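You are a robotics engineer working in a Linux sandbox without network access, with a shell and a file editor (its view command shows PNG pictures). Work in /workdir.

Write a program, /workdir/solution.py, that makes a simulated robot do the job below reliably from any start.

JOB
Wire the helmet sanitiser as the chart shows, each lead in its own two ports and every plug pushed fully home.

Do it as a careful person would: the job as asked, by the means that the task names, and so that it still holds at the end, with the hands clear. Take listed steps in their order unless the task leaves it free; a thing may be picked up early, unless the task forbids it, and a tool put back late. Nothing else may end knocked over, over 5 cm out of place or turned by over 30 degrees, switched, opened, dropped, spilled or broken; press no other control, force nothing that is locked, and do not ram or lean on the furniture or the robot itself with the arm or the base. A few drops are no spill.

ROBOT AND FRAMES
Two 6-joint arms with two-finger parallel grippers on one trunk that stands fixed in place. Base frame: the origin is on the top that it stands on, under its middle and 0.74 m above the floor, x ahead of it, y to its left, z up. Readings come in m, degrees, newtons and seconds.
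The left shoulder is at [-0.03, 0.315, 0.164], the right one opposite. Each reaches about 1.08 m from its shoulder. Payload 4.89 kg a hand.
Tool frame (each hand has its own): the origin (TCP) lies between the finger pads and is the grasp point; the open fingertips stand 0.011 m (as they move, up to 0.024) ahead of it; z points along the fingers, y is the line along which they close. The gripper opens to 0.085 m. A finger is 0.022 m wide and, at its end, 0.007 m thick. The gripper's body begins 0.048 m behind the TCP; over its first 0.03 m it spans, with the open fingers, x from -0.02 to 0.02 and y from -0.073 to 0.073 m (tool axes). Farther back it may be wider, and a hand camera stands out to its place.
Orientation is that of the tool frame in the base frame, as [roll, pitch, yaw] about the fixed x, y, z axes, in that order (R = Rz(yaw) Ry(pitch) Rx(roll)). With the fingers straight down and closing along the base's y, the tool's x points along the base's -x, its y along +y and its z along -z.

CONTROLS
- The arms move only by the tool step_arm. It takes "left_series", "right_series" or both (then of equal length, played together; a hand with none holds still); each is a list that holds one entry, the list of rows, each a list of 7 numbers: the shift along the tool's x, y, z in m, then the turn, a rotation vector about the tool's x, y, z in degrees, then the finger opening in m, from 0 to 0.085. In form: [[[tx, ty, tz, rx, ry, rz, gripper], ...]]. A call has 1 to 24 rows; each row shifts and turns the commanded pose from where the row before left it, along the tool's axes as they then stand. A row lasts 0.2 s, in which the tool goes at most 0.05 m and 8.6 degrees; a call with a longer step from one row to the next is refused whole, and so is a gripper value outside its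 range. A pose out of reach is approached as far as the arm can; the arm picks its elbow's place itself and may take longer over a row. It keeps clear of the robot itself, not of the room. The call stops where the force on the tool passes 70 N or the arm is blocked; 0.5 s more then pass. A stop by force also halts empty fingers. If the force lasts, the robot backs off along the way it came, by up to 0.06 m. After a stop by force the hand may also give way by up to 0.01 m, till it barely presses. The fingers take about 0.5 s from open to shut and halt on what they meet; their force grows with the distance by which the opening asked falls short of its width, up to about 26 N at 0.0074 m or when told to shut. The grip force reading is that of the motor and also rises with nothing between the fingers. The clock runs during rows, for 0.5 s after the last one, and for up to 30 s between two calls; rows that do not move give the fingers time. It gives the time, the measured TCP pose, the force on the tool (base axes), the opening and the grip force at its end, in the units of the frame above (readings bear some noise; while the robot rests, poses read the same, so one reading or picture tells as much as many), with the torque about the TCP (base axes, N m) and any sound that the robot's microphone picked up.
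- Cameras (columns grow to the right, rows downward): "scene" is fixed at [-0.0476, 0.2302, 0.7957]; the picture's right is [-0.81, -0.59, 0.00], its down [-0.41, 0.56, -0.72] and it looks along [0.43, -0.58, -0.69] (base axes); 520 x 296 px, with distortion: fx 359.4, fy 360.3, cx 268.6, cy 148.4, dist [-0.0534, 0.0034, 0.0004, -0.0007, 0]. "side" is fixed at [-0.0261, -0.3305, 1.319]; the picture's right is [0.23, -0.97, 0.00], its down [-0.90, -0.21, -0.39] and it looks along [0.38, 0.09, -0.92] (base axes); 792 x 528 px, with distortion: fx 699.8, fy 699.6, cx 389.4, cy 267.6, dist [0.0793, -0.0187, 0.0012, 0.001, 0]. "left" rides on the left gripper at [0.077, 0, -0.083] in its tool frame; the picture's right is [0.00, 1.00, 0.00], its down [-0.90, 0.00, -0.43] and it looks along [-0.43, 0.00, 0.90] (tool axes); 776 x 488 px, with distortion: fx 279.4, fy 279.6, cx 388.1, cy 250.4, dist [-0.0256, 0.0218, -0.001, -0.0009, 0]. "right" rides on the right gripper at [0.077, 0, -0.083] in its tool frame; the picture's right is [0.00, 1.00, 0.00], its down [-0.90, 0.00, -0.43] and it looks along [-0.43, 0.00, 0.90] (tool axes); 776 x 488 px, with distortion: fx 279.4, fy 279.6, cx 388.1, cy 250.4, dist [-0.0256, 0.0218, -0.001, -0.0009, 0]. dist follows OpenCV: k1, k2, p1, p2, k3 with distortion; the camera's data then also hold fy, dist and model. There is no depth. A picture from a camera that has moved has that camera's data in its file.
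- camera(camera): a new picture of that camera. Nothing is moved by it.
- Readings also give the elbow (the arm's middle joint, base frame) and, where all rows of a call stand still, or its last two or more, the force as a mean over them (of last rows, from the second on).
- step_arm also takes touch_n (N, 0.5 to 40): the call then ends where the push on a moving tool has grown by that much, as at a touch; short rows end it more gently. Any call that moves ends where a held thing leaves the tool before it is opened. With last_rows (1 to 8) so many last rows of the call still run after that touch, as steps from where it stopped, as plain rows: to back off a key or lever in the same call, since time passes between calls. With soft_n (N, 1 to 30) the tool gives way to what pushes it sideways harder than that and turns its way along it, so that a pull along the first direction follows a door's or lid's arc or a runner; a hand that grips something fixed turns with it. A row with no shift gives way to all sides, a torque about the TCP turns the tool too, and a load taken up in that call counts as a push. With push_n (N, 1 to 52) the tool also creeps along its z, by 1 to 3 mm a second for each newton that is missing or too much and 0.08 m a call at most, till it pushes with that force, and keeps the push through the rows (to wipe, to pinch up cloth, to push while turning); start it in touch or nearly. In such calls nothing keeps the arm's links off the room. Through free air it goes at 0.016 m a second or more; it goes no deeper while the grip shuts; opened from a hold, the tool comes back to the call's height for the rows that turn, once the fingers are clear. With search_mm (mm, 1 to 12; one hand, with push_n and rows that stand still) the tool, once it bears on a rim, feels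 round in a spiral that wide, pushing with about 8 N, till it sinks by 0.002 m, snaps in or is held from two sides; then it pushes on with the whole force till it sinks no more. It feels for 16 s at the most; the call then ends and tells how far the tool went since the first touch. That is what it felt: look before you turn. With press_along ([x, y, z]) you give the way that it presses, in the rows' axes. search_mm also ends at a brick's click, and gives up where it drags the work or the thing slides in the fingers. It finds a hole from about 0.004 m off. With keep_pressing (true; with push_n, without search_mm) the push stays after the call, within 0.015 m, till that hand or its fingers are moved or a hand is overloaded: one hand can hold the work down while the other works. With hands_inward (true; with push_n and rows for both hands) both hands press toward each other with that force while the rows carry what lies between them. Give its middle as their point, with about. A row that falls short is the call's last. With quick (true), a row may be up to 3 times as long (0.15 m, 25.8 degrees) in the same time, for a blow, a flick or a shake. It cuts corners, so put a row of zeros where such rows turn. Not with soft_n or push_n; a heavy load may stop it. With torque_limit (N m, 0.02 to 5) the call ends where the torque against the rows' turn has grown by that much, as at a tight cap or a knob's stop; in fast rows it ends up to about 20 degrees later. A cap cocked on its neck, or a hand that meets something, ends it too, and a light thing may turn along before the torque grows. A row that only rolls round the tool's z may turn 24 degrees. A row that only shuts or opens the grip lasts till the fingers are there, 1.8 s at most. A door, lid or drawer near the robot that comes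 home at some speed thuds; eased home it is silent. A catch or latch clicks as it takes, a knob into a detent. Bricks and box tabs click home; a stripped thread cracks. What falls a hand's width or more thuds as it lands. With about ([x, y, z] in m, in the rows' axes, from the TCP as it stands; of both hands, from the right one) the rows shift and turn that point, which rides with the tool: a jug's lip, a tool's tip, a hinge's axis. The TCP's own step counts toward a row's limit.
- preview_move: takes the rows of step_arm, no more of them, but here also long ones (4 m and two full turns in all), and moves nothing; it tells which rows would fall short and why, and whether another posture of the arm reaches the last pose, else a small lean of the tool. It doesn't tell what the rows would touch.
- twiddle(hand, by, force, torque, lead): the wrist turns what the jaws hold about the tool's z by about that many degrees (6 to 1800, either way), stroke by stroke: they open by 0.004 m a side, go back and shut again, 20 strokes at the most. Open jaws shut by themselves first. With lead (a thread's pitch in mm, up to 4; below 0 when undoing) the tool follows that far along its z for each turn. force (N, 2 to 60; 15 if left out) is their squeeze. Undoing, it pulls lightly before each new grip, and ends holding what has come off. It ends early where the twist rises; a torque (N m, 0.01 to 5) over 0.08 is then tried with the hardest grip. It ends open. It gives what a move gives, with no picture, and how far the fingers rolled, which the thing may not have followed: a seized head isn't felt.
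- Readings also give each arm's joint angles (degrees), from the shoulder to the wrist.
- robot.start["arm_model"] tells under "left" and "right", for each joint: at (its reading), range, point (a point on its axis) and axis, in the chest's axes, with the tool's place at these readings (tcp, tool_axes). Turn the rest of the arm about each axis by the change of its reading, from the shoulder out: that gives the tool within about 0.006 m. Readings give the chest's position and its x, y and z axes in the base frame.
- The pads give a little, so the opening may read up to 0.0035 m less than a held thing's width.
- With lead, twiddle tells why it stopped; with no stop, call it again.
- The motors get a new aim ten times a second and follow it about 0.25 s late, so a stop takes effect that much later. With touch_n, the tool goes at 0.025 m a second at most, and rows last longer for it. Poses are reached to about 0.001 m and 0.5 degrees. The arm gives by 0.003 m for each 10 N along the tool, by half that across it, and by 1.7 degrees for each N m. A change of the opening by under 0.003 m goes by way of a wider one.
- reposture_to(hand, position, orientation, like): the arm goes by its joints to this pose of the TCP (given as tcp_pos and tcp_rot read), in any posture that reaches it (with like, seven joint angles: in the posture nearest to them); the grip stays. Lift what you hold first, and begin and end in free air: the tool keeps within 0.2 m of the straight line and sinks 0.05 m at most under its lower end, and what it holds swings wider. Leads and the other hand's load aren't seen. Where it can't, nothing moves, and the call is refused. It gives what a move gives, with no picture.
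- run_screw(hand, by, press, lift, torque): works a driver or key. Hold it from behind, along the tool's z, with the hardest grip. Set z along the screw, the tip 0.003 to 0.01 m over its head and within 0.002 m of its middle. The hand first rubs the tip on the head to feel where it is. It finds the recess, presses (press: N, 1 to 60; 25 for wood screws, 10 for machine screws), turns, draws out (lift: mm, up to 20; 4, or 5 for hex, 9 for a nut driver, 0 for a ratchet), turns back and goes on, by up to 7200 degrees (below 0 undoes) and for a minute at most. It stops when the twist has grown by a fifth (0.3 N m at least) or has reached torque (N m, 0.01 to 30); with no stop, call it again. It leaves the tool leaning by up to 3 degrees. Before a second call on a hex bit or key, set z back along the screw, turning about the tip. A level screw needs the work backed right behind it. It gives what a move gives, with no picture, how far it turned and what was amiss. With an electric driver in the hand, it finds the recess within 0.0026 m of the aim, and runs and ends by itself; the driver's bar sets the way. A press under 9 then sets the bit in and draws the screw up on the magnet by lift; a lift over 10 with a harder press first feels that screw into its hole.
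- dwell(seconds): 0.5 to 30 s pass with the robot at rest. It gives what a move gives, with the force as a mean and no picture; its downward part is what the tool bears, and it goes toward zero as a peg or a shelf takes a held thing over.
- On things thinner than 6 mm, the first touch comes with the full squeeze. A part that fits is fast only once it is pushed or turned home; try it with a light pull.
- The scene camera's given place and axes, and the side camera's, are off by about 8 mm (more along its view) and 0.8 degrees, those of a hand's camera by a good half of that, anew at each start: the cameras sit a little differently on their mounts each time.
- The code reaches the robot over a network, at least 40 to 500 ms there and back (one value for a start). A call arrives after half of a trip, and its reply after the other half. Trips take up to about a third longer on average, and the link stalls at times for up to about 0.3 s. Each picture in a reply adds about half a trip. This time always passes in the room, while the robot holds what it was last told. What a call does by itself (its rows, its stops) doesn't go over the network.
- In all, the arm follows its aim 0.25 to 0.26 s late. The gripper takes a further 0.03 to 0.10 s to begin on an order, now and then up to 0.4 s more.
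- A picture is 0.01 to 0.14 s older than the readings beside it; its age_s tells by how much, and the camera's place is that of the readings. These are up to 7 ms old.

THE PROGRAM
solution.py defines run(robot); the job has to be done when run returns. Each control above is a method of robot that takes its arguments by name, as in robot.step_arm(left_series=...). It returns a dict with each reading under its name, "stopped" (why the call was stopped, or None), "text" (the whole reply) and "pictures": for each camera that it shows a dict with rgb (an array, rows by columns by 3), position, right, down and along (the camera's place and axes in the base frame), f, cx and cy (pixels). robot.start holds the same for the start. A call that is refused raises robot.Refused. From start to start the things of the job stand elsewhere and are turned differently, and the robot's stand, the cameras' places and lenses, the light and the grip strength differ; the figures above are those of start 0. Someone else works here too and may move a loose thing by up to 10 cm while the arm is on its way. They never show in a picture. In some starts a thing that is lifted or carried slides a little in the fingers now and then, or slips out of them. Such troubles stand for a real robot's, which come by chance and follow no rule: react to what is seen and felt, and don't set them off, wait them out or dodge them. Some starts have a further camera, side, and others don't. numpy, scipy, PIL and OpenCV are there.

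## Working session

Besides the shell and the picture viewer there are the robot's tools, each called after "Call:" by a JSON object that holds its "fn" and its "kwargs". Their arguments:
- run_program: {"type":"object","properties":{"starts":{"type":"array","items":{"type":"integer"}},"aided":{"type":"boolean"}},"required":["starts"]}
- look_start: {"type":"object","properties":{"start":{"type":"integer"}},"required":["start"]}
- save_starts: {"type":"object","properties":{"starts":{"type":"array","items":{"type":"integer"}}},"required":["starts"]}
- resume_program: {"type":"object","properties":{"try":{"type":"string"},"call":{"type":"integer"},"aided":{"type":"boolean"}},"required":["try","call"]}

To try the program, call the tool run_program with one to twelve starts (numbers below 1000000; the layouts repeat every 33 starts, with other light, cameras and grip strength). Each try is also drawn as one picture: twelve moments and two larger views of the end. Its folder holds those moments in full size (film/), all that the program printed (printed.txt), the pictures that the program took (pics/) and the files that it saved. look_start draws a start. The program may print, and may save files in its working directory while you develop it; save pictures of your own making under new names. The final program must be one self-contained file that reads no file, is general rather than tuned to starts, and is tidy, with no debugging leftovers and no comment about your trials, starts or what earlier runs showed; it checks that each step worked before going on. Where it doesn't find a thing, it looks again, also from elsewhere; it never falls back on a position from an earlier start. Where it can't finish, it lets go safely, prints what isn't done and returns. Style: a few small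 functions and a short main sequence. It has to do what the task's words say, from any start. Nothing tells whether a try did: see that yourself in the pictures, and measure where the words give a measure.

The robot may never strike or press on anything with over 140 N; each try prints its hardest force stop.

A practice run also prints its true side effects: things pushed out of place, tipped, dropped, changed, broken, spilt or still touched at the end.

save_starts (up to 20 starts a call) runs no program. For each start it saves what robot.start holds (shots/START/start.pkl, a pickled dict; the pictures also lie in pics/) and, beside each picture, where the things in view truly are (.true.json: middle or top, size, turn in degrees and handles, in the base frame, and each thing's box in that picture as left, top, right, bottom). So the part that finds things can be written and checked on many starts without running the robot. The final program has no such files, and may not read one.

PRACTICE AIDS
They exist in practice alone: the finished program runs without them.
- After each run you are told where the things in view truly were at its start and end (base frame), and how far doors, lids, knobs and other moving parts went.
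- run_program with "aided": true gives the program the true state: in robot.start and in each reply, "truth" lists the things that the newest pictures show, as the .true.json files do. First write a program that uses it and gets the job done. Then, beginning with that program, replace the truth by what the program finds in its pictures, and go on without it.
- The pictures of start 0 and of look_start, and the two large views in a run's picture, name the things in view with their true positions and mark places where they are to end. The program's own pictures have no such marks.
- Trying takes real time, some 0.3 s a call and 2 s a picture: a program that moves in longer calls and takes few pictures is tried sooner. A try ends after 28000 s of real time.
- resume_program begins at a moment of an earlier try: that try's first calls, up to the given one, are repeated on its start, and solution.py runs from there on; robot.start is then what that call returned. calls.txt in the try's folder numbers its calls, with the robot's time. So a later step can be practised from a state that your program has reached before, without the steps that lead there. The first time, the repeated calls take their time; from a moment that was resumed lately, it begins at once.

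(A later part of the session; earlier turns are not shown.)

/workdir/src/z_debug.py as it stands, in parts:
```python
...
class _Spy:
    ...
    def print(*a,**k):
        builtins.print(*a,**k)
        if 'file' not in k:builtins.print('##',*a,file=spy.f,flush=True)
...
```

```bash
cd /workdir && ls runs runs/008_start0 runs/008_start0/* | head -80; cat t2.py t3.py t4.py mont.py crop.py; cat shots/0/pics/*right*.true.json | head -60
```

```text
runs/008_start0/calls.txt
runs/008_start0/film.png
runs/008_start0/log.pkl
runs/008_start0/printed.txt
runs/008_start0/solution.py
runs/008_start0/trace.txt

runs:
003_start0
004_start0
005_start0
007_start23
008_start0
008_start10
008_start15
008_start2
008_start20
008_start23
008_start26
008_start3
008_start32
008_start7

runs/008_start0:
calls.txt
film
film.png
log.pkl
pics
printed.txt
solution.py
trace.txt

runs/008_start0/film:
00_0s.png
01_0s.png
02_0s.png
03_6s.png
04_6s.png
05_6s.png
06_6s.png
07_6s.png
08_6s.png
09_6s.png
10_6s.png
11_6s.png

runs/008_start0/pics:
000_left.json
000_left.png
000_right.json
000_right.png
000_scene.json
000_scene.png
000_side.json
000_side.png
004_right.json
004_right.png
import pickle,time
exec(open('src/a_head.py').read()+open('src/b_view.py').read()+open('src/d_ports.py').read().replace('PORT_HEIGHT) / 0.0005','PORT_HEIGHT) / 0.01').replace('        if likeness[best] < 0.72','        SC.append(round(float(likeness[best]),2))\n        if likeness[best] < 0.72').replace("    holes.sort","    SC.append('(%.2f)'%likeness.max())\n    holes.sort")+open('src/x_collect.py').read())
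np.set_printoptions(precision=1,suppress=True,linewidth=200)
for s in (2,7,10,20,23,26,32):
    L=pickle.load(open(f'runs/008_start{s}/log.pkl','rb'))
    M={'left':np.zeros(6),'right':np.zeros(6)}
    V=[View(l['pic'],M[l['hand']]) for l in L]
    oz,uv=box_front(V[0],'teal'),box_front(V[0],'purple');t=(oz+uv)/2;fan=uv-[0,.14,0]
    ports={'O':oz,'1':t+[0,.055,0],'2':t,'3':t-[0,.055,0],'U':uv,'F':fan};S=[];SC=[]
    t0=time.time()
    for i,ns in {2:'123',1:'123',3:'123',4:'123',5:'U',6:'F',7:'F',11:'123',10:'123',12:'123',13:'123',9:'O',14:'U',15:'F'}.items():
        if i>=len(V):continue
        SC.append('|'+ns)
        h=find_holes(V[i],[ports[n] for n in ns])
        if len(h)==0:print('miss',i,ns)
        S+=[(n,V[i],p) for n,p in zip(ns,h)]
        if i in (2,4,11,13):adjust(ports,list(M.values()),S)
    m=adjust(ports,list(M.values()),S)
    print(s,'%.1fs'%(time.time()-t0),*[p*1000 for p in ports.values()],'res %.2f %.2f'%(m.mean(),m.max()))
    print('   ',*[np.r_[x[:3]*1000,x[3:]] for x in M.values()])
    if s in(7,10,32):print('   ',*SC)
    for h in M:
        p2=dict(ports);m0=M[h].copy();m=adjust(p2,[M[h]],[x for x in S if x[1].mount is M[h]]);print('    only',h,(p2['2']-ports['2'])*1000,(M[h]-m0)[:3]*1000,'%.2f'%m.mean(),end='')
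    print()
import pickle,time,re
exec(open('src/a_head.py').read()+open('src/b_view.py').read()+open('src/d_ports.py').read().replace('PORT_HEIGHT) / 0.0005','PORT_HEIGHT) / 0.01')+open('src/x_collect.py').read())
np.set_printoptions(precision=1,suppress=True,linewidth=200)
for s in (2,7,10,23,26):
  L=pickle.load(open(f'runs/008_start{s}/log.pkl','rb'))
  tr=open(f'runs/008_start{s}/trace.txt').read().split('\n');T=[]
  for a,b in zip(tr,tr[1:]):
      if 'PIC' in b:
          m=re.findall(r'\[(.*?)\]',a);T.append(pose(np.array(m[0].split(),float)/1000,*eval(m[1])))
  for mode in (1,2):
    M={'left':np.zeros(6),'right':np.zeros(6)}
    V=[View(l['pic'],M[l['hand']]) for l in L]
    if mode==1:print('rotdiff',np.abs([turn_of(relative(v.tool,t)) for v,t in zip(V,T)]).max(0)*10)
    for v,t in zip(V,T):
        t=t.copy()
        if mode==1:t[:3,:3]=v.tool[:3,:3]
        v.given=t@CAMERA_IN_TOOL
    oz,uv=box_front(V[0],'teal'),box_front(V[0],'purple');t=(oz+uv)/2;fan=uv-[0,.14,0]
    ports={'O':oz,'1':t+[0,.055,0],'2':t,'3':t-[0,.055,0],'U':uv,'F':fan};S=[]
    for i,ns in {2:'123',1:'123',3:'123',4:'123',5:'U',6:'F',7:'F',11:'123',10:'123',12:'123',13:'123',9:'O',14:'U',15:'F'}.items():
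        if i>=len(V):continue
        h=find_holes(V[i],[ports[n] for n in ns])
        S+=[(n,V[i],p) for n,p in zip(ns,h)]
        if i in (2,4,11,13):adjust(ports,list(M.values()),S)
    m=adjust(ports,list(M.values()),S)
    print(s,mode,*[p*1000 for p in ports.values()],'res %.2f %.2f'%(m.mean(),m.max()))
    for h in M:
        p2=dict(ports);m0=M[h].copy();m=adjust(p2,[M[h]],[x for x in S if x[1].mount is M[h]]);print('    only',h,(p2['2']-ports['2'])*1000,(M[h]-m0)[:3]*1000,'%.2f'%m.mean(),end='')
    print()
import pickle,time,re
exec(''.join(open(f'src/{f}.py').read() for f in ('a_head','b_view','d_ports','e_plugs','x_collect')))
np.set_printoptions(precision=1,suppress=True,linewidth=200)
CAM=pose((0.077, 0, -0.083), roll=-25.48, yaw=90)
D=[];E=[]
for s in (2,7,10,20,23,26,32):
    L=pickle.load(open(f'runs/008_start{s}/log.pkl','rb'))
    tr=open(f'runs/008_start{s}/trace.txt').read().split('\n');T=[]
    for a,b in zip(tr,tr[1:]):
      if 'PIC' in b:
          m=re.findall(r'\[(.*?)\]',a);T.append(pose(np.array(m[0].split(),float)/1000,*eval(m[1])))
    M={'left':np.zeros(6),'right':np.zeros(6)}
    V=[View(l['pic'],t@CAM,M[l['hand']]) for l,t in zip(L,T)]
    oz,uv=box_front(V[0],'teal'),box_front(V[0],'purple');t=(oz+uv)/2;fan=uv-[0,.14,0]
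    ports={'O':oz,'1':t+[0,.055,0],'2':t,'3':t-[0,.055,0],'U':uv,'F':fan};S=[]
    for i,ns in {2:'123',1:'123',3:'123',4:'123',5:'U',6:'F',7:'F',11:'123',10:'123',12:'123',13:'123',9:'O',14:'U',15:'F'}.items():
        if i>=len(V):continue
        h=find_holes(V[i],[ports[n] for n in ns])
        S+=[(n,V[i],p) for n,p in zip(ns,h)]
        if i in (2,4,11,13):adjust(ports,list(M.values()),S)
    m=adjust(ports,list(M.values()),S)
    for i in (0,8,4,13):
        t0=time.time();o=[]
        for c in WIRING:
            for p in find_loose(V[i],c,ports['2'][0]):
                mid=transform(p,(-0.015,0,0));tt=min((t for l in L for t in l['truth'] if c in t['name']),key=lambda t:np.linalg.norm(mid-t['centre']))
                o.append([*(mid-tt['centre'])[:2]*1000,heading(p)-tt['yaw']+90,misfit(V[i],c,p)*100])
                if i in(4,13) and o[-1][3]<5 and s in (2,10,26):D.append((V[i],c,p))
        o=np.array(o);print(s,i,len(o),'%.1fs'%(time.time()-t0),o.mean(0),abs(o).max(0))
def parts(L,H,r,r1,r2,S,rc):
    def ring(x, radius):
        return [(x, radius * np.cos(a), radius * np.sin(a)) for a in np.arange(12) * np.pi / 6]
    end=-L-S;core=np.array([L/2,H,H])-r
    ways = grid((0, 1), (0, 1), (0, 1)).reshape(-1, 3)[1:]
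    corner = core + r * ways / np.linalg.norm(ways, axis=1, keepdims=True)
    body = (grid((-1, 1), (-1, 1), (-1, 1)).reshape(-1, 1, 3) * corner).reshape(-1, 3)
    return [body-(L/2,0,0),ring(-L,r1)+ring(end,r2),ring(end,rc)+ring(end-.006,rc)]
R=[]
for v,c,p in D:
    cmp=mismatch(v,c,p)
    def f(x):
        global PLUG_PARTS
        PLUG_PARTS=parts(*x[:7]/1000);return cmp(p@pose(((x[7]-10)/1000,(x[8]-10)/1000,0),yaw=x[9]-10))
    R.append(least_squares(f,[26,7,2,5,3,14,2,10,10,10],diff_step=3e-3).x)
print(np.median(R,0),np.std(R,0))
import cv2,numpy as np,sys
def mont(ims,cols,out,scale=1):
    h=max(i.shape[0] for i in ims);w=max(i.shape[1] for i in ims)
    rows=(len(ims)+cols-1)//cols
    M=np.zeros((rows*h,cols*w,3),np.uint8)
    for k,i in enumerate(ims):
        if i.ndim==2:i=np.dstack([i]*3)
        M[k//cols*h:k//cols*h+i.shape[0],k%cols*w:k%cols*w+i.shape[1]]=i
    if scale!=1:M=cv2.resize(M,None,fx=scale,fy=scale,interpolation=cv2.INTER_AREA if scale<1 else cv2.INTER_CUBIC)
    cv2.imwrite(out,M)
def lab(i,t):
    i=np.ascontiguousarray(i).copy();cv2.putText(i,str(t),(5,22),0,0.7,(0,255,0),2);return i
if __name__=='__main__':
    mont([lab(cv2.imread(f),f[-22:]) for f in sys.argv[4:]],int(sys.argv[2]),sys.argv[1],float(sys.argv[3]))
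import sys,pickle
from mont import *
L=pickle.load(open(sys.argv[1]+'/log.pkl','rb'))
x0,y0,x1,y1=eval(sys.argv[2]);sc=float(sys.argv[3])
idx=eval(sys.argv[5]) if len(sys.argv)>5 else range(len(L))
mont([lab(cv2.resize(L[i]['pic']['rgb'][y0:y1,x0:x1,::-1],None,fx=sc,fy=sc,interpolation=cv2.INTER_CUBIC),i) for i in idx],int(sys.argv[4]),'v/a.png')
{"time_s": 0.0, "things": [{"name": "red lead", "centre": [0.251, -0.245, 0.003], "corners": [[0.243, -0.03, 0.002], [0.25, -0.46, 0.002], [0.357, -0.473, 0.007], [0.349, -0.013, 0.007]], "top_z": 0.007, "box": [385, -20, 780, 122]}, {"name": "red plug", "centre": [0.372, -0.013, 0.007], "size": [0.014, 0.014, 0.05], "yaw": 91.0, "tilt": 90, "foot_top_z": [0.0, 0.014], "box": [702, 112, 732, 152]}, {"name": "red plug", "centre": [0.38, -0.473, 0.007], "size": [0.014, 0.014, 0.05], "yaw": 91.0, "tilt": 90, "foot_top_z": [0.0, 0.014], "box": [383, 122, 393, 159]}, {"name": "yellow lead", "centre": [0.298, -0.233, 0.003], "corners": [[0.278, -0.085, 0.002], [0.313, -0.384, 0.002], [0.387, -0.394, 0.007], [0.354, -0.066, 0.007]], "top_z": 0.007, "box": [441, 35, 704, 145]}, {"name": "yellow plug", "centre": [0.376, -0.066, 0.007], "size": [0.014, 0.014, 0.05], "yaw": 90.0, "tilt": 90, "foot_top_z": [0.0, 0.014], "box": [662, 117, 688, 155]}, {"name": "yellow plug", "centre": [0.41, -0.393, 0.007], "size": [0.014, 0.014, 0.05], "yaw": 93.0, "tilt": 90, "foot_top_z": [0.0, 0.014], "box": [437, 144, 447, 179]}, {"name": "blue lead", "centre": [0.297, -0.204, 0.005], "corners": [[0.292, -0.29, 0.005], [0.341, -0.305, 0.007], [0.351, -0.107, 0.007], [0.301, -0.117, 0.002]], "top_z": 0.007, "box": [510, 50, 664, 116]}, {"name": "blue plug", "centre": [0.373, -0.109, 0.007], "size": [0.014, 0.014, 0.05], "yaw": 86.0, "tilt": 90, "foot_top_z":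 [0.0, 0.014], "box": [632, 115, 656, 154]}, {"name": "blue plug", "centre": [0.364, -0.305, 0.007], "size": [0.014, 0.014, 0.05], "yaw": 89.0, "tilt": 90, "foot_top_z": [0.0, 0.014], "box": [499, 109, 515, 147]}, {"name": "wiring chart", "centre": [0.642, -0.202, 0.303], "size": [0.42, 0.193, 0.265], "yaw": -91.0, "tilt": 0, "foot_top_z": [0.17, 0.435], "box": [428, 304, 828, 527]}, {"name": "worn pad", "centre": [0.355, 0.152, 0.021], "size": [0.052, 0.052, 0.025], "yaw": -90.0, "tilt": 0, "foot_top_z": [0.008, 0.033]}, {"name": "pad board", "centre": [0.355, 0.152, 0.004], "size": [0.1, 0.1, 0.008], "yaw": -90.0, "tilt": 0, "foot_top_z": [0.0, 0.008], "box": [790, 129, 807, 154]}, {"name": "polisher leaflet", "centre": [0.641, 0.25, 0.303], "size": [0.42, 0.193, 0.265], "yaw": -90.0, "tilt": 0, "foot_top_z": [0.17, 0.435]}, {"name": "spindle thumb nut", "centre": [0.38, 0.3, 0.109], "size": [0.032, 0.032, 0.014], "yaw": -90.0, "tilt": 0, "foot_top_z": [0.102, 0.116]}, {"name": "clamp flange", "centre": [0.38, 0.3, 0.097], "size": [0.036, 0.036, 0.009], "yaw": -90.0, "tilt": 0, "foot_top_z": [0.093, 0.102]}, {"name": "new pad", "centre": [0.38, 0.3, 0.081], "size": [0.052, 0.052, 0.025], "yaw": -90.0, "tilt": 0, "foot_top_z": [0.068, 0.093]}]}
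```

View /workdir/start0/pics/000_side.png

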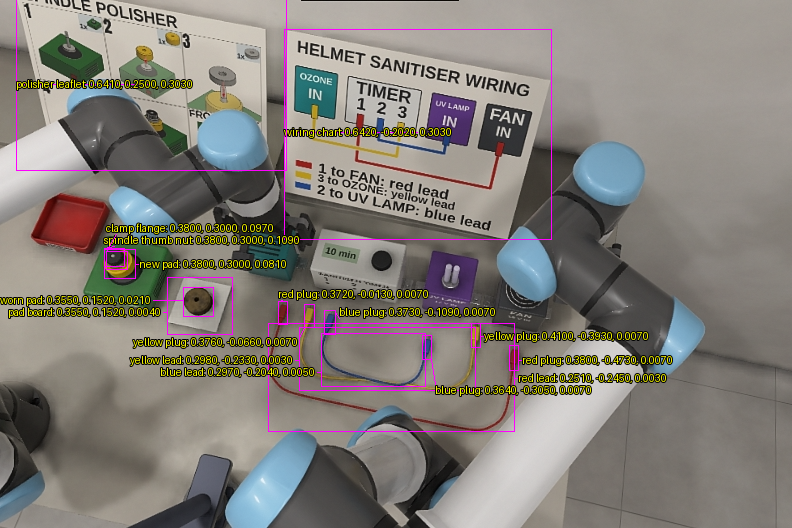

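```bash
cd /workdir && ls v; cat > lay.py <<'E'
import json,glob,numpy as np
for s in range(33):
    T={}
    for f in glob.glob(f'shots/{s}/pics/*.true.json'):
        for t in json.load(open(f))['things']:
            T[(t['name'],tuple(t['centre']))]=t
    pb=[t for t in T.values() if t['name']=='pad board'][0]['centre']
    face=pb[0]+0.085;oz=pb[1]-0.117
    P=sorted([t for t in T.values() if 'plug' in t['name']],key=lambda t:(t['name'],-t['centre'][1]))
    print('%2d f%.0f oz%4.0f'%(s,face*1000,oz*1000),' '.join('%s(%3.0f,%4.0f,%3.0f)'%(t['name'][0],t['centre'][0]*1000,t['centre'][1]*1000,t['yaw']-90) for t in P))
E
python3 lay.py; cat runs/008_start10/trace.txt | cut -c1-220 | head -60
```

```text
a.png
b.png
h.png
side0.png
side1.png
side2.png
 0 f440 oz  35 b(373,-109, -4) b(364,-305, -1) r(372, -13,  1) r(380,-473,  1) y(376, -66,  0) y(410,-393,  3)
1 move l 13  3.2 [330.4 299.  300.6] [-179.9, 0.0, -180.0] f [-0.8, -0.5, -0.5] o 0.0851 0.0  
2 move r 24  8.7 [ 262.5 -152.3  249.2] [-179.9, 0.0, -180.0] f [0.0, -0.2, 0.9] o 0.0852 0.1  
3 move r 1  9.5 [ 262.8 -152.5  249.3] [180.0, 0.0, -180.0] f [0.3, 0.0, 0.2] o 0.0852 0.1  
4 look PIC 0 r(323,-23,7;4,0) r(349,-479,7;2,0) y(310,-62,7;-8,0) y(271,-390,7;-9,-1) b(305,-129,7;-22,0) b(245,-319,7;-21,-1)
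## [396.  37.  40.] [ 400. -331.   40.]
5 reaches<shots r every row is in reach
6 move<shots r 7  11.8 [ 347.8 -116.3  134.7] [179.7, 29.9, 144.8] f [-0.1, 0.8, -0.3] o 0.0852 0.1  
7 look<shots PIC 1 r(323,-23,7;4,0) r(349,-479,7;2,0) y(310,-62,7;-8,0) y(271,-390,7;-9,-1) b(305,-129,7;-22,0) b(245,-319,7;-21,-1)
8 reaches<shots r every row is in reach
9 move<shots r 7  14.1 [ 346.4 -176.8  121.3] [157.5, 28.1, 168.8] f [0.4, 0.3, 0.9] o 0.0852 0.1  
10 look<shots PIC 2 r(323,-23,7;4,0) r(349,-479,7;2,0) y(310,-62,7;-8,0) y(271,-390,7;-9,-1) b(305,-129,7;-22,0) b(245,-319,7;-21,-1)
11 reaches<shots r every row is in reach
12 move<shots r 7  16.4 [ 347.1 -179.   135.6] [-179.9, 29.7, -145.4] f [-0.5, -0.8, 0.9] o 0.0852 0.1  
13 look<shots PIC 3 r(323,-23,7;4,0) r(349,-479,7;2,0) y(310,-62,7;-8,0) y(271,-390,7;-9,-1) b(305,-129,7;-22,0) b(245,-319,7;-21,-1)
14 reaches<shots r every row is in reach
15 move<shots r 7  18.7 [ 346.7 -121.1  134.8] [-164.6, 4.8, -179.0] f [0.2, -0.5, 0.0] o 0.0852 0.1  
16 look<shots PIC 4 r(323,-23,7;4,0) r(349,-479,7;2,0) y(310,-62,7;-8,0) y(271,-390,7;-9,-1) b(305,-129,7;-22,0) b(245,-319,7;-21,-1)
17 reaches<shots r every row is in reach
18 move<shots r 7  21.0 [ 346.6 -330.    99.4] [-179.8, 10.0, 179.8] f [-0.3, 0.3, 0.5] o 0.0852 0.0  
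19 look<shots PIC 5 r(323,-23,7;4,0) r(349,-479,7;2,0) y(310,-62,7;-8,0) y(271,-390,7;-9,-1) b(305,-129,7;-22,0) b(245,-319,7;-21,-1)
20 reaches<shots r every row is in reach
21 move<shots r 5  22.8 [ 348.2 -471.5  100.8] [-179.7, 5.0, 179.5] f [0.1, -0.2, 0.6] o 0.0852 0.0  
22 look<shots PIC 6 r(323,-23,7;4,0) r(349,-479,7;2,0) y(310,-62,7;-8,0) y(271,-390,7;-9,-1) b(305,-129,7;-22,0) b(245,-319,7;-21,-1)
23 reaches<shots r every row is in reach
24 move<shots r 6  24.9 [ 347.9 -436.1  100.4] [-149.3, 8.7, 159.6] f [0.7, 0.0, -0.4] o 0.0852 0.0  
25 look<shots PIC 7 r(323,-23,7;4,0) r(349,-479,7;2,0) y(310,-62,7;-8,0) y(271,-390,7;-9,-1) b(305,-129,7;-22,0) b(245,-319,7;-21,-1)
26 move r 24  30.4 [  56.2 -801.5  332.2] [179.8, 0.4, 124.6] f [0.3, 0.4, -1.1] o 0.0852 0.0  
27 move r 7  32.4 [-163.  -733.6  333.9] [-179.9, 0.0, 107.0] f [-0.1, 0.9, 0.2] o 0.0852 0.0  
28 move l 12  35.4 [ 260.7 -120.6  249.2] [179.9, -9.8, 180.0] f [-0.1, 1.5, -0.3] o 0.0851 0.1  
29 look PIC 8 r(323,-23,7;4,0) r(349,-479,7;2,0) y(310,-62,7;-8,0) y(271,-390,7;-9,-1) b(305,-129,7;-22,0) b(245,-319,7;-21,-1)
30 reaches<shots l every row is in reach
31 move<shots l 7  37.8 [344.9  37.7 104.9] [-179.8, 24.9, -179.7] f [-0.1, 0.2, -0.3] o 0.0851 0.1  
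32 look<shots PIC 9 r(323,-23,7;4,0) r(349,-479,7;2,0) y(310,-62,7;-8,0) y(271,-390,7;-9,-1) b(305,-129,7;-22,0) b(245,-319,7;-21,-1)
33 reaches<shots l every row is in reach
34 move<shots l 6  39.8 [ 349.1 -117.7  137.1] [-179.9, 29.8, 145.3] f [-0.5, 0.2, -0.5] o 0.0851 0.1  
35 look<shots PIC 10 r(323,-23,7;4,0) r(349,-479,7;2,0) y(310,-62,7;-8,0) y(271,-390,7;-9,-1) b(305,-129,7;-22,0) b(245,-319,7;-21,-1)
36 reaches<shots l every row is in reach
37 move<shots l 7  42.1 [ 347.2 -177.1  123.3] [157.2, 28.1, 168.6] f [-0.2, 0.0, 0.4] o 0.0851 0.0  
38 look<shots PIC 11 r(323,-23,7;4,0) r(349,-479,7;2,0) y(310,-62,7;-8,0) y(271,-390,7;-9,-1) b(305,-129,7;-22,0) b(245,-319,7;-21,-1)
39 reaches<shots l every row is in reach
40 move<shots l 7  44.4 [ 346.8 -180.1  136.3] [179.8, 30.0, -145.1] f [-0.5, -0.3, 0.6] o 0.0851 0.1  
41 look<shots PIC 12 r(323,-23,7;4,0) r(349,-479,7;2,0) y(310,-62,7;-8,0) y(271,-390,7;-9,-1) b(305,-129,7;-22,0) b(245,-319,7;-21,-1)
42 reaches<shots l every row is in reach
43 move<shots l 7  46.7 [ 347.7 -122.5  137.4] [-164.5, 4.8, -178.7] f [0.1, 0.1, 0.0] o 0.0851 0.1  
44 look<shots PIC 13 r(323,-23,7;4,0) r(349,-479,7;2,0) y(310,-62,7;-8,0) y(271,-390,7;-9,-1) b(305,-129,7;-22,0) b(245,-319,7;-21,-1)
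45 reaches<shots l every row is in reach
46 move<shots l 7  49.0 [ 350.4 -332.2  105. ] [-180.0, 25.1, 179.9] f [-0.4, -0.2, 0.4] o 0.0851 0.0  
47 look<shots PIC 14 r(323,-23,7;4,0) r(349,-479,7;2,0) y(310,-62,7;-8,0) y(271,-390,7;-9,-1) b(305,-129,7;-22,0) b(245,-319,7;-21,-1)
48 reaches<shots l every row is in reach
49 move<shots l 5  50.9 [ 350.  -441.8  101. ] [-158.2, 23.4, 169.1] f [0.3, 0.7, -0.3] o 0.0851 0.0  
50 look<shots PIC 15 r(323,-23,7;4,0) r(349,-479,7;2,0) y(310,-62,7;-8,0) y(271,-390,7;-9,-1) b(305,-129,7;-22,0) b(245,-319,7;-21,-1)Traceback (most recent call last):
  File "/workdir/lay.py", line 7, in <module>
    pb=[t for t in T.values() if t['name']=='pad board'][0]['centre']
       ~~~~~~~~~~~~~~~~~~~~~~~~~~~~~~~~~~~~~~~~~~~~~~~~~^^^
IndexError: list index out of range
```

```bash
cd /workdir && python3 crop.py runs/008_start26 0,0,776,488 0.5 4 && cat runs/005_start0/trace.txt | cut -c1-250 | head -70
```

```text
cat: runs/005_start0/trace.txt: No such file or directory
```

View /workdir/v/a.png

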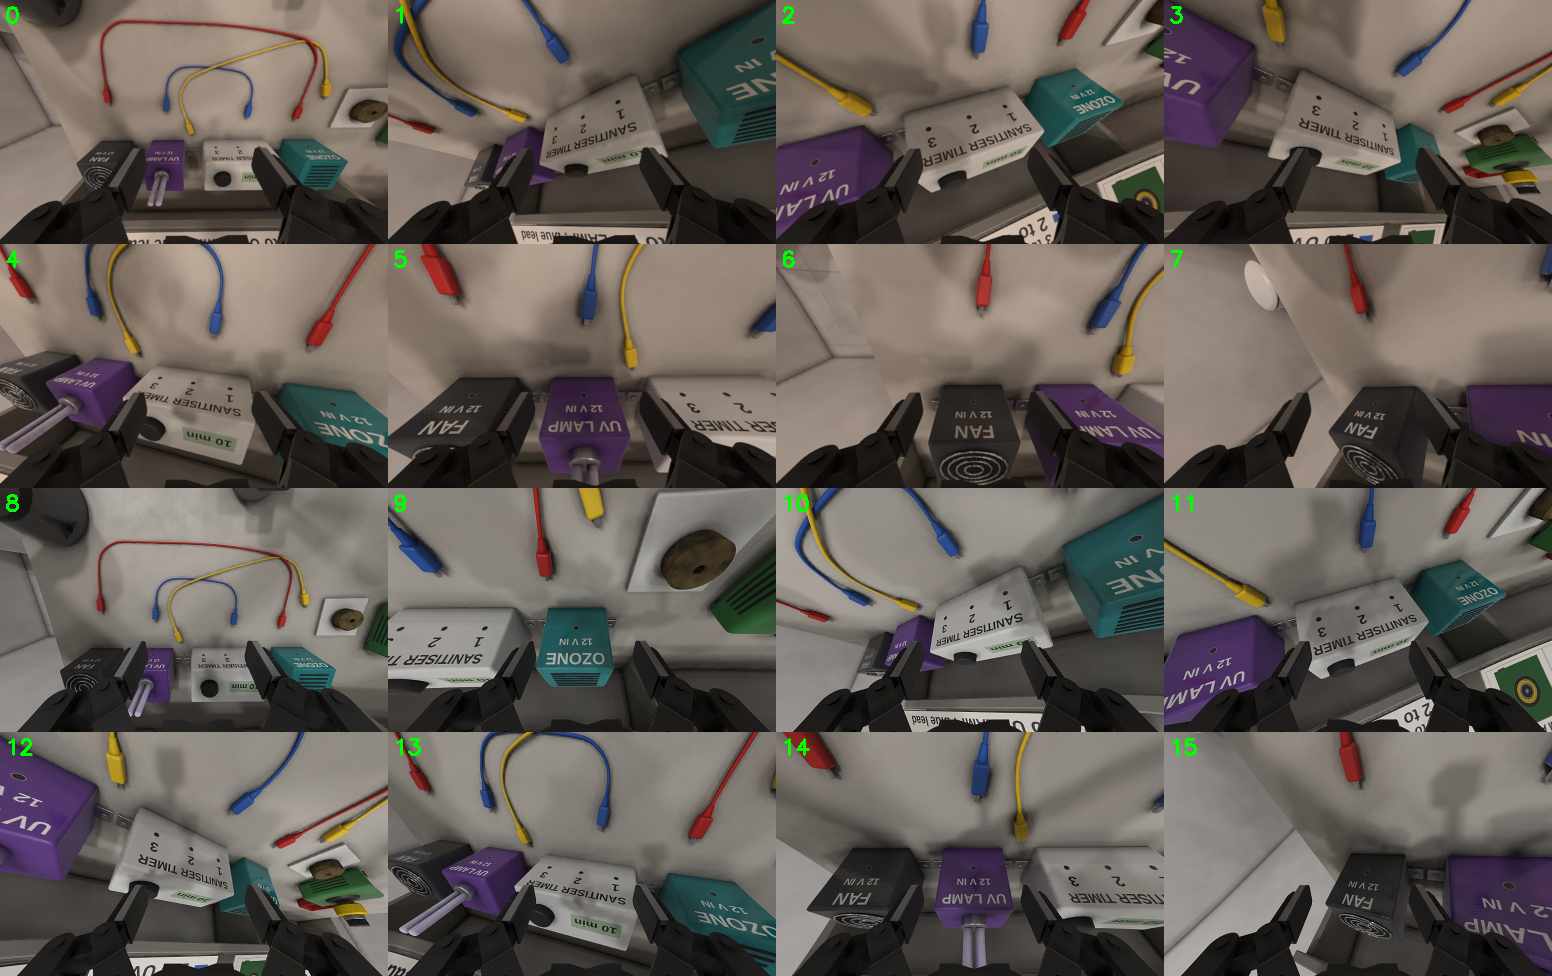

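```bash
cd /workdir && cat > lay.py <<'E'
import json,glob,numpy as np
for s in range(33):
    T={}
    for f in glob.glob(f'shots/{s}/pics/*.true.json'):
        for t in json.load(open(f))['things']:
            T[(t['name'],tuple(t['centre']))]=t
    ch=[t for t in T.values() if t['name']=='wiring chart'][0]['centre']
    face=round((ch[0]-0.202-0.34)/0.05)*0.05+0.34;oz=round((ch[1]+0.237-0.035)/0.05)*0.05+0.035
    P=sorted([t for t in T.values() if 'plug' in t['name']],key=lambda t:(t['name'],-t['centre'][1]))
    print('%2d f%.0f oz%4.0f'%(s,face*1000,oz*1000),' '.join('%s(%3.0f,%4.0f,%3.0f)'%(t['name'][0],t['centre'][0]*1000,t['centre'][1]*1000,t['yaw']-90) for t in P))
E
python3 lay.py; ls runs/005_start0 runs/007_start23; cat runs/005_start0/printed.txt | cut -c1-250 | head -50
```

```text
 0 f440 oz  35 b(373,-109, -4) b(364,-305, -1) r(372, -13,  1) r(380,-473,  1) y(376, -66,  0) y(410,-393,  3)
 1 f390 oz 135 b(245,  68, 12) b(286,-128, 12) r(275, 124, -2) r(263,-336, -2) y(313,  76,  6) y(345,-252,  6)
 2 f390 oz 135 b(280, -17,  1) b(294,-218,  4) r(316, 136, 11) r(365,-321,  6) y(335,  47,-10) y(278,-277,-13)
 3 f440 oz  35 b(384,-170,  5) b(401,-369,  5) r(357, -12,  4) r(388,-471,  4) y(376, -76, -5) y(344,-405, -5)
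 4 f440 oz  85 b(378, -55,  9) b(410,-253,  9) r(338,  41,  5) r(380,-417,  5) y(374,  -7,  7) y(415,-334,  7)
 5 f440 oz  85 b(389, -29, -6) b(368,-228, -6) r(411,  83, -9) r(323,-369,-15) y(352,  41,  2) y(354,-290,  1)
 6 f390 oz 135 b(350, -36,-12) b(307,-231,-12) r(329,  99, -6) r(283,-359, -6) y(343,  50,-14) y(266,-271,-13)
 7 f390 oz  85 b(317, -62, -5) b(300,-261, -5) r(347,  91, -4) r(319,-368, -4) y(320,  28,  2) y(332,-301,  2)
 8 f390 oz 135 b(339, -15,-18) b(278,-205,-18) r(321, 139,  0) r(317,-321,  0) y(311,  70,  2) y(325,-260,  2)
 9 f440 oz  85 b(310, -59,  9) b(331,-257,  8) r(375,  30, -9) r(305,-424, -9) y(340, -21,  4) y(358,-349,  3)
10 f390 oz  35 b(305,-129,-22) b(245,-319,-21) r(323, -23,  4) r(349,-479,  2) y(310, -62, -8) y(271,-390, -9)
11 f390 oz  85 b(326, -28,-11) b(292,-222, -9) r(316, 104, -5) r(279,-354, -5) y(331,  25,  3) y(351,-304,  2)
12 f390 oz 135 b(293, -16, 12) b(334,-212, 12) r(334, 136, -6) r(283,-322, -6) y(325,  49,-12) y(255,-273,-12)
13 f440 oz -15 b(371, -93, 11) b(411,-289, 11) r(363, -10, -1) r(358,-470, -1) y(409, -43, -2) y(397,-373, -2)
14 f340 oz 135 b(264, -33,-19) b(201,-223,-19) r(263, 122,  3) r(277,-338, -1) y(225,  35, 13) y(248,-292,  8)
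15 f440 oz -65 b(372,-204, 16) b(407,-404, 15) r(345, -70,  3) r(369,-529,  3) y(371,-125,  5) y(397,-454,  0)
16 f390 oz  35 b(262,-109, 18) b(321,-298, 19) r(357,  35,  0) r(347,-424, -2) y(286, -19, 12) y(337,-343,  1)
17 f390 oz  85 b(295,  23, 11) b(335,-173, 11) r(322, 124,-11) r(237,-328,-11) y(302,  63, 10) y(361,-261, 10)
18 f390 oz 135 b(338, -18,-26) b(249,-197,-28) r(337,  96, -5) r(292,-362, -6) y(343, 146,  2) y(335,-183,  0)
19 f440 oz  85 b(367, -55,-21) b(291,-240,-19) r(402,  85,-15) r(280,-358,-15) y(400,  30, -1) y(389,-300, -2)
20 f390 oz  35 b(279,  71, -7) b(254,-127, -7) r(268, 130,  5) r(310,-328,  5) y(364,  34,-11) y(301,-290,-11)
21 f390 oz 135 b(274, -19, 19) b(350,-198, 23) r(204, 110, 16) r(334,-331, 16) y(290,  49,  4) y(350,-272,  1)
22 f390 oz 135 b(329, -17,-12) b(285,-207,-11) r(289,  89,  1) r(300,-371,  1) y(355,  45,-10) y(292,-280, -9)
23 f340 oz 135 b(275,  -9,-12) b(235,-205,-12) r(259, 138,-10) r(182,-315,-10) y(266,  51, -2) y(253,-279, -2)
24 f390 oz 135 b(263, -27, 18) b(316,-218, 20) r(342,  82, -2) r(323,-378, -2) y(340,  16, -4) y(317,-307,  2)
25 f440 oz 135 b(361, -77, 14) b(407,-272, 14) r(389,  97,  0) r(388,-363,  0) y(404,  55,-19) y(291,-255,-21)
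26 f390 oz 135 b(305, -21, -5) b(290,-220, -6) r(311, 104, -4) r(267,-355, -5) y(255, 151, 20) y(352,-164, 18)
27 f440 oz 135 b(389, -32, -4) b(376,-232, -4) r(356, 117, -2) r(341,-343, -2) y(326,  39,  4) y(352,-290,  5)
28 f440 oz -15 b(352,-146,  1) b(363,-346,  2) r(324, -20,  8) r(391,-475,  8) y(342, -86, 12) y(401,-410,  5)
29 f440 oz  85 b(373, -88, 14) b(394,-292, 12) r(414,  74,  0) r(402,-386, -2) y(373, -27,  8) y(408,-352,  2)
30 f390 oz  85 b(305, -14,  5) b(330,-212,  5) r(276, 126,  7) r(332,-330,  7) y(325,  43, 11) y(379,-282,  7)
31 f440 oz  35 b(371, -84,-11) b(336,-281,-10) r(409,  28, -6) r(361,-430, -6) y(295,  90, 21) y(393,-225, 19)
32 f340 oz  85 b(267, -17,  8) b(293,-215,  8) r(275, 125, -6) r(230,-332, -6) y(252,  63, 10) y(311,-261, 10)
runs/005_start0:
calls.txt
film
film.png
log.pkl
pics
printed.txt
solution.py

runs/007_start23:
calls.txt
film
film.png
log.pkl
pics
printed.txt
solution.py
l 3  45.1 p [414.7 -89.4  59.4] e [1.6 0.1 0. ] [-0.  -0.1  0. ] f [-7.9 -3.2  2.7] [-0.11, 0.07, -0.14] o 0.0143 26.0  
l 3  46.3 p [415.6 -89.3  59.3] e [ 1.5  0.2 -0.1] [0. 0. 0.] f [-9.1 -5.6  0.9] [-0.06, 0.14, -0.12] o 0.0143 25.5  {'heard': 'snap'}
l 3  47.5 p [416.4 -89.3  59.4] e [1.3 0.2 0. ] [ 0.   0.1 -0. ] f [-9.7 -4.2  0.8] [-0.12, 0.17, -0.13] o 0.0143 25.8  
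  look 0 bias [-0.9 -1.1 -1.2] [([0.425, -0.09, 0.04], 89.0, 91), ([0.38, -0.473, 0.007], 91.0, 90)]
l 3  48.7 p [416.5 -89.5  59.4] e [0.4 0.  0. ] [0.1 0.3 0.1] f [-13.5  -2.3   2.4] [-0.05, 0.22, -0.09] o 0.0143 25.9  
l 3  49.9 p [416.6 -89.4  59.5] e [-0.5  0.1  0.1] [0.1 0.4 0.1] f [-15.8  -4.5   2.3] [-0.07, 0.3, -0.08] o 0.0143 26.3  
l 3  51.1 p [416.6 -89.3  59.6] e [-1.5  0.2  0.2] [ 0.   0.6 -0. ] f [-17.9  -5.6   2.2] [-0.11, 0.36, -0.1] o 0.0143 25.6  
  look 1 bias [-0.8 -0.9 -1.2] [([0.425, -0.09, 0.04], 89.0, 91), ([0.38, -0.473, 0.007], 91.0, 90)]
l 3  52.4 p [416.8 -89.4  59.7] e [-2.3  0.1  0.3] [0.1 0.8 0. ] f [-22.3  -4.7   2.6] [-0.08, 0.42, -0.06] o 0.0143 25.5  
l 3  53.5 p [416.8 -89.4  59.7] e [-3.3  0.1  0.3] [0.  0.8 0. ] f [-22.9  -5.    2.5] [-0.1, 0.41, -0.04] o 0.0143 25.7  
l 3  54.7 p [417.3 -89.5  59.4] e [-3.8  0.   0. ] [0.1 0.9 0.1] f [-23.6  -2.7   5.2] [-0.07, 0.43, -0.04] o 0.0143 25.7  
  look 2 bias [-0.7 -0.8 -1.2] [([0.425, -0.09, 0.04], 90.0, 91), ([0.38, -0.473, 0.007], 91.0, 90)]
l 3  56.0 p [418.  -89.6  59.3] e [-4.1 -0.1 -0.1] [0.1 0.9 0.1] f [-24.8  -3.7   4.7] [-0.06, 0.46, 0.0] o 0.0143 25.9  
l 3  57.2 p [419.3 -89.6  59.1] e [-3.8 -0.1 -0.3] [0.1 0.9 0.1] f [-25.1  -2.1   5.7] [-0.02, 0.49, 0.02] o 0.0143 25.7  
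l 3  58.3 p [420.3 -89.4  58.9] e [-3.8  0.1 -0.5] [0.1 1.  0.1] f [-25.1  -3.2   3.6] [-0.08, 0.49, -0.01] o 0.0143 25.9  
  look 3 bias [-0.7 -1.  -1.2] [([0.425, -0.09, 0.04], 90.0, 90), ([0.38, -0.473, 0.007], 91.0, 90)]
l 3  59.6 p [421.6 -89.6  58.8] e [-3.5 -0.1 -0.6] [0.1 1.  0. ] f [-24.9  -5.5   2.5] [-0.07, 0.52, -0.03] o 0.0143 26.1  
l 3  60.8 p [422.5 -89.5  58.8] e [-3.6  0.  -0.6] [0.1 1.  0. ] f [-25.7  -5.9   1.9] [-0.12, 0.52, 0.02] o 0.0143 26.1  
l 3  62.0 p [422.5 -89.5  58.8] e [-4.6  0.  -0.6] [0.1 1.  0. ] f [-25.2  -4.8   1.4] [-0.09, 0.52, -0.05] o 0.0143 25.8  
  look 4 bias [-0.7 -1.  -1.3] [([0.425, -0.09, 0.04], 90.0, 90), ([0.38, -0.473, 0.007], 91.0, 90)]
l 3  63.3 p [423.1 -89.5  58.8] e [-5.   0.  -0.6] [0.1 1.  0. ] f [-26.5  -5.    2.2] [-0.08, 0.5, 0.01] o 0.0143 25.5  
  look 5 bias [-0.6 -0.8 -1.3] [([0.425, -0.09, 0.04], 90.0, 90), ([0.38, -0.473, 0.007], 91.0, 90)]
l 3  64.5 p [423.1 -89.6  58.8] e [-3.  -0.1 -0.6] [0.1 0.9 0.1] f [-21.6  -4.6   1.2] [-0.14, 0.45, -0.03] o 0.0143 26.3  
l 3  65.7 p [423.  -89.4  58.7] e [-1.1  0.1 -0.7] [-0.1  0.7 -0. ] f [-16.4  -9.   -1. ] [-0.17, 0.39, -0.09] o 0.0143 25.8  
l 3  66.9 p [422.8 -89.4  58.6] e [ 0.7  0.1 -0.8] [-0.1  0.3  0.1] f [-10.1  -6.4   1.2] [-0.15, 0.27, -0.05] o 0.0143 25.8  
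l 3  68.1 p [422.7 -89.5  58.5] e [ 2.6  0.  -0.9] [-0.1  0.   0.1] f [-2.6 -6.6 -2.8] [-0.17, 0.18, -0.08] o 0.0143 25.5  
l 3  69.2 p [422.8 -89.5  58.2] e [ 4.7  0.  -1.2] [-0.2 -0.2  0.1] f [ 2.  -8.3 -3.9] [-0.13, 0.07, -0.15] o 0.0143 25.9  
l 3  70.4 p [422.6 -89.5  58.1] e [ 6.5  0.  -1.3] [-0.1 -0.6  0.1] f [ 8.1 -8.4 -3.2] [-0.12, -0.02, -0.18] o 0.0143 26.5  
  look 6 bias [-0.7 -0.7 -1.1] [([0.425, -0.09, 0.039], 89.0, 92), ([0.38, -0.473, 0.007], 91.0, 90)]
l 3  71.7 p [420.6 -89.4  58.1] e [ 6.5  0.1 -1.3] [-0.1 -0.6  0.1] f [ 9.1 -7.8 -3.9] [-0.13, -0.08, -0.18] o 0.0143 25.7  
  look 7 bias [-0.8 -1.1 -1.2] [([0.423, -0.09, 0.039], 89.0, 92), ([0.38, -0.473, 0.007], 91.0, 90)]
l 3  73.0 p [416.5 -89.3  58.2] e [ 4.4  0.2 -1.2] [-0.  -0.4  0.1] f [ 3.6 -5.9 -2.5] [-0.06, 0.0, -0.17] o 0.0143 26.2  
l 3  74.2 p [414.1 -89.2  58.2] e [ 4.   0.3 -1.2] [ 0.1 -0.3  0.1] f [ 0.9 -3.3 -2.6] [-0.09, 0.04, -0.1] o 0.0143 25.7  {'heard': 'pop'}
l 3  75.3 p [412.1 -88.2  59. ] e [ 4.   1.3 -0.4] [ 0.3 -0.4  0.3] f [-0.7  0.5 -0.4] [0.01, 0.02, 0.01] o 0.0143 25.4  
l 3  76.5 p [410.2 -87.3  58.9] e [ 4.1  2.2 -0.5] [ 0.3 -0.4  0.3] f [ 0.3  0.1 -0.2] [0.03, -0.01, 0.04] o 0.0143 25.8  
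l 3  77.7 p [407.9 -86.8  59.9] e [3.8 2.7 0.5] [ 0.3 -0.4  0.3] f [ 0.4  0.6 -0.7] [0.0, -0.03, -0.01] o 0.0143 25.8  
l 3  78.9 p [405.5 -86.6  59.6] e [3.4 2.9 0.2] [ 0.3 -0.4  0.2] f [ 0.   0.1 -0.5] [0.03, 0.01, -0.02] o 0.0143 25.5  
l 3  80.0 p [403.9 -86.7  59.6] e [3.8 2.8 0.2] [ 0.3 -0.4  0.3] f [-0.7  0.  -0.9] [-0.05, 0.0, 0.02] o 0.0143 25.5  
l 3  81.2 p [401.6 -86.8  59.4] e [3.5 2.7 0. ] [ 0.3 -0.4  0.3] f [-0.9  0.5  0.8] [0.0, 0.01, -0.02] o 0.0143 25.5  
l 3  82.4 p [399.4 -87.4  60.3] e [3.3 2.1 0.9] [ 0.3 -0.4  0.3] f [-1.1  0.4 -0.7] [0.0, 0.01, 0.0] o 0.0143 25.7  
l 3  83.5 p [403.9 -86.6  61.8] e [-0.1 -0.1 -0.4] [-0.   0.  -0.1] f [0.6 0.8 0.6] [-0.01, 0.01, 0.0] o 0.0143 25.9  
  look 8 bias [-0.5 -0.9 -1.2] [([0.406, -0.087, 0.043], 90.0, 92), ([0.38, -0.473, 0.007], 91.0, 90)]
l 5 {'push_n': 20, 'search_mm': 6, 'press_along': [np.float64(-0.9902620356896162), np.float64(0.0032477448176299593), np.float64(0.1391781334314291)]} 89.9 p [424.3 -89.5  59.1] e [20.3 -3.  -3.1] [-1.1  3.9  0.1] f [-1.1  0.4  0.2] [-0.05, -0.01, -
  look 9 bias [-0.5 -0.4 -1.1] [([0.425, -0.09, 0.04], 90.0, 89), ([0.38, -0.473, 0.007], 91.0, 90)]
l 2  91.0 p [424.3 -89.5  59.1] e [0. 0. 0.] [0. 0. 0.] f [ 0.7 -1.3 -0.5] [-0.03, -0.01, 0.0] o 0.0143 25.4  
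l 2  92.2 p [424.3 -89.5  59.1] e [0. 0. 0.] [0. 0. 0.] f [1.3 0.5 0.2] [0.01, -0.01, 0.01] o 0.03 0.1  
  look 10 bias [-0.5 -0.5 -1.1] [([0.425, -0.09, 0.04], 90.0, 89), ([0.38, -0.473, 0.007], 91.0, 90)]
l 2  93.3 p [419.6 -90.3 100.1] e [ 0.3 -0.8  1. ] [0. 0. 0.] f [ 0.1 -0.5  0.2] [0.02, 0.02, 0.02] o 0.03 0.0  
  look 11 bias [-0.6 -0.8 -1.3] [([0.425, -0.09, 0.04], 90.0, 89), ([0.38, -0.473, 0.007], 91.0, 90)]
l 3  94.7 p [412.6 -88.9 198.9] e [-1.7  0.6 -0.2] [0. 0. 0.] f [-0.4  0.1 -1.4] [0.04, 0.05, 0.0] o 0.03 0.0  
```

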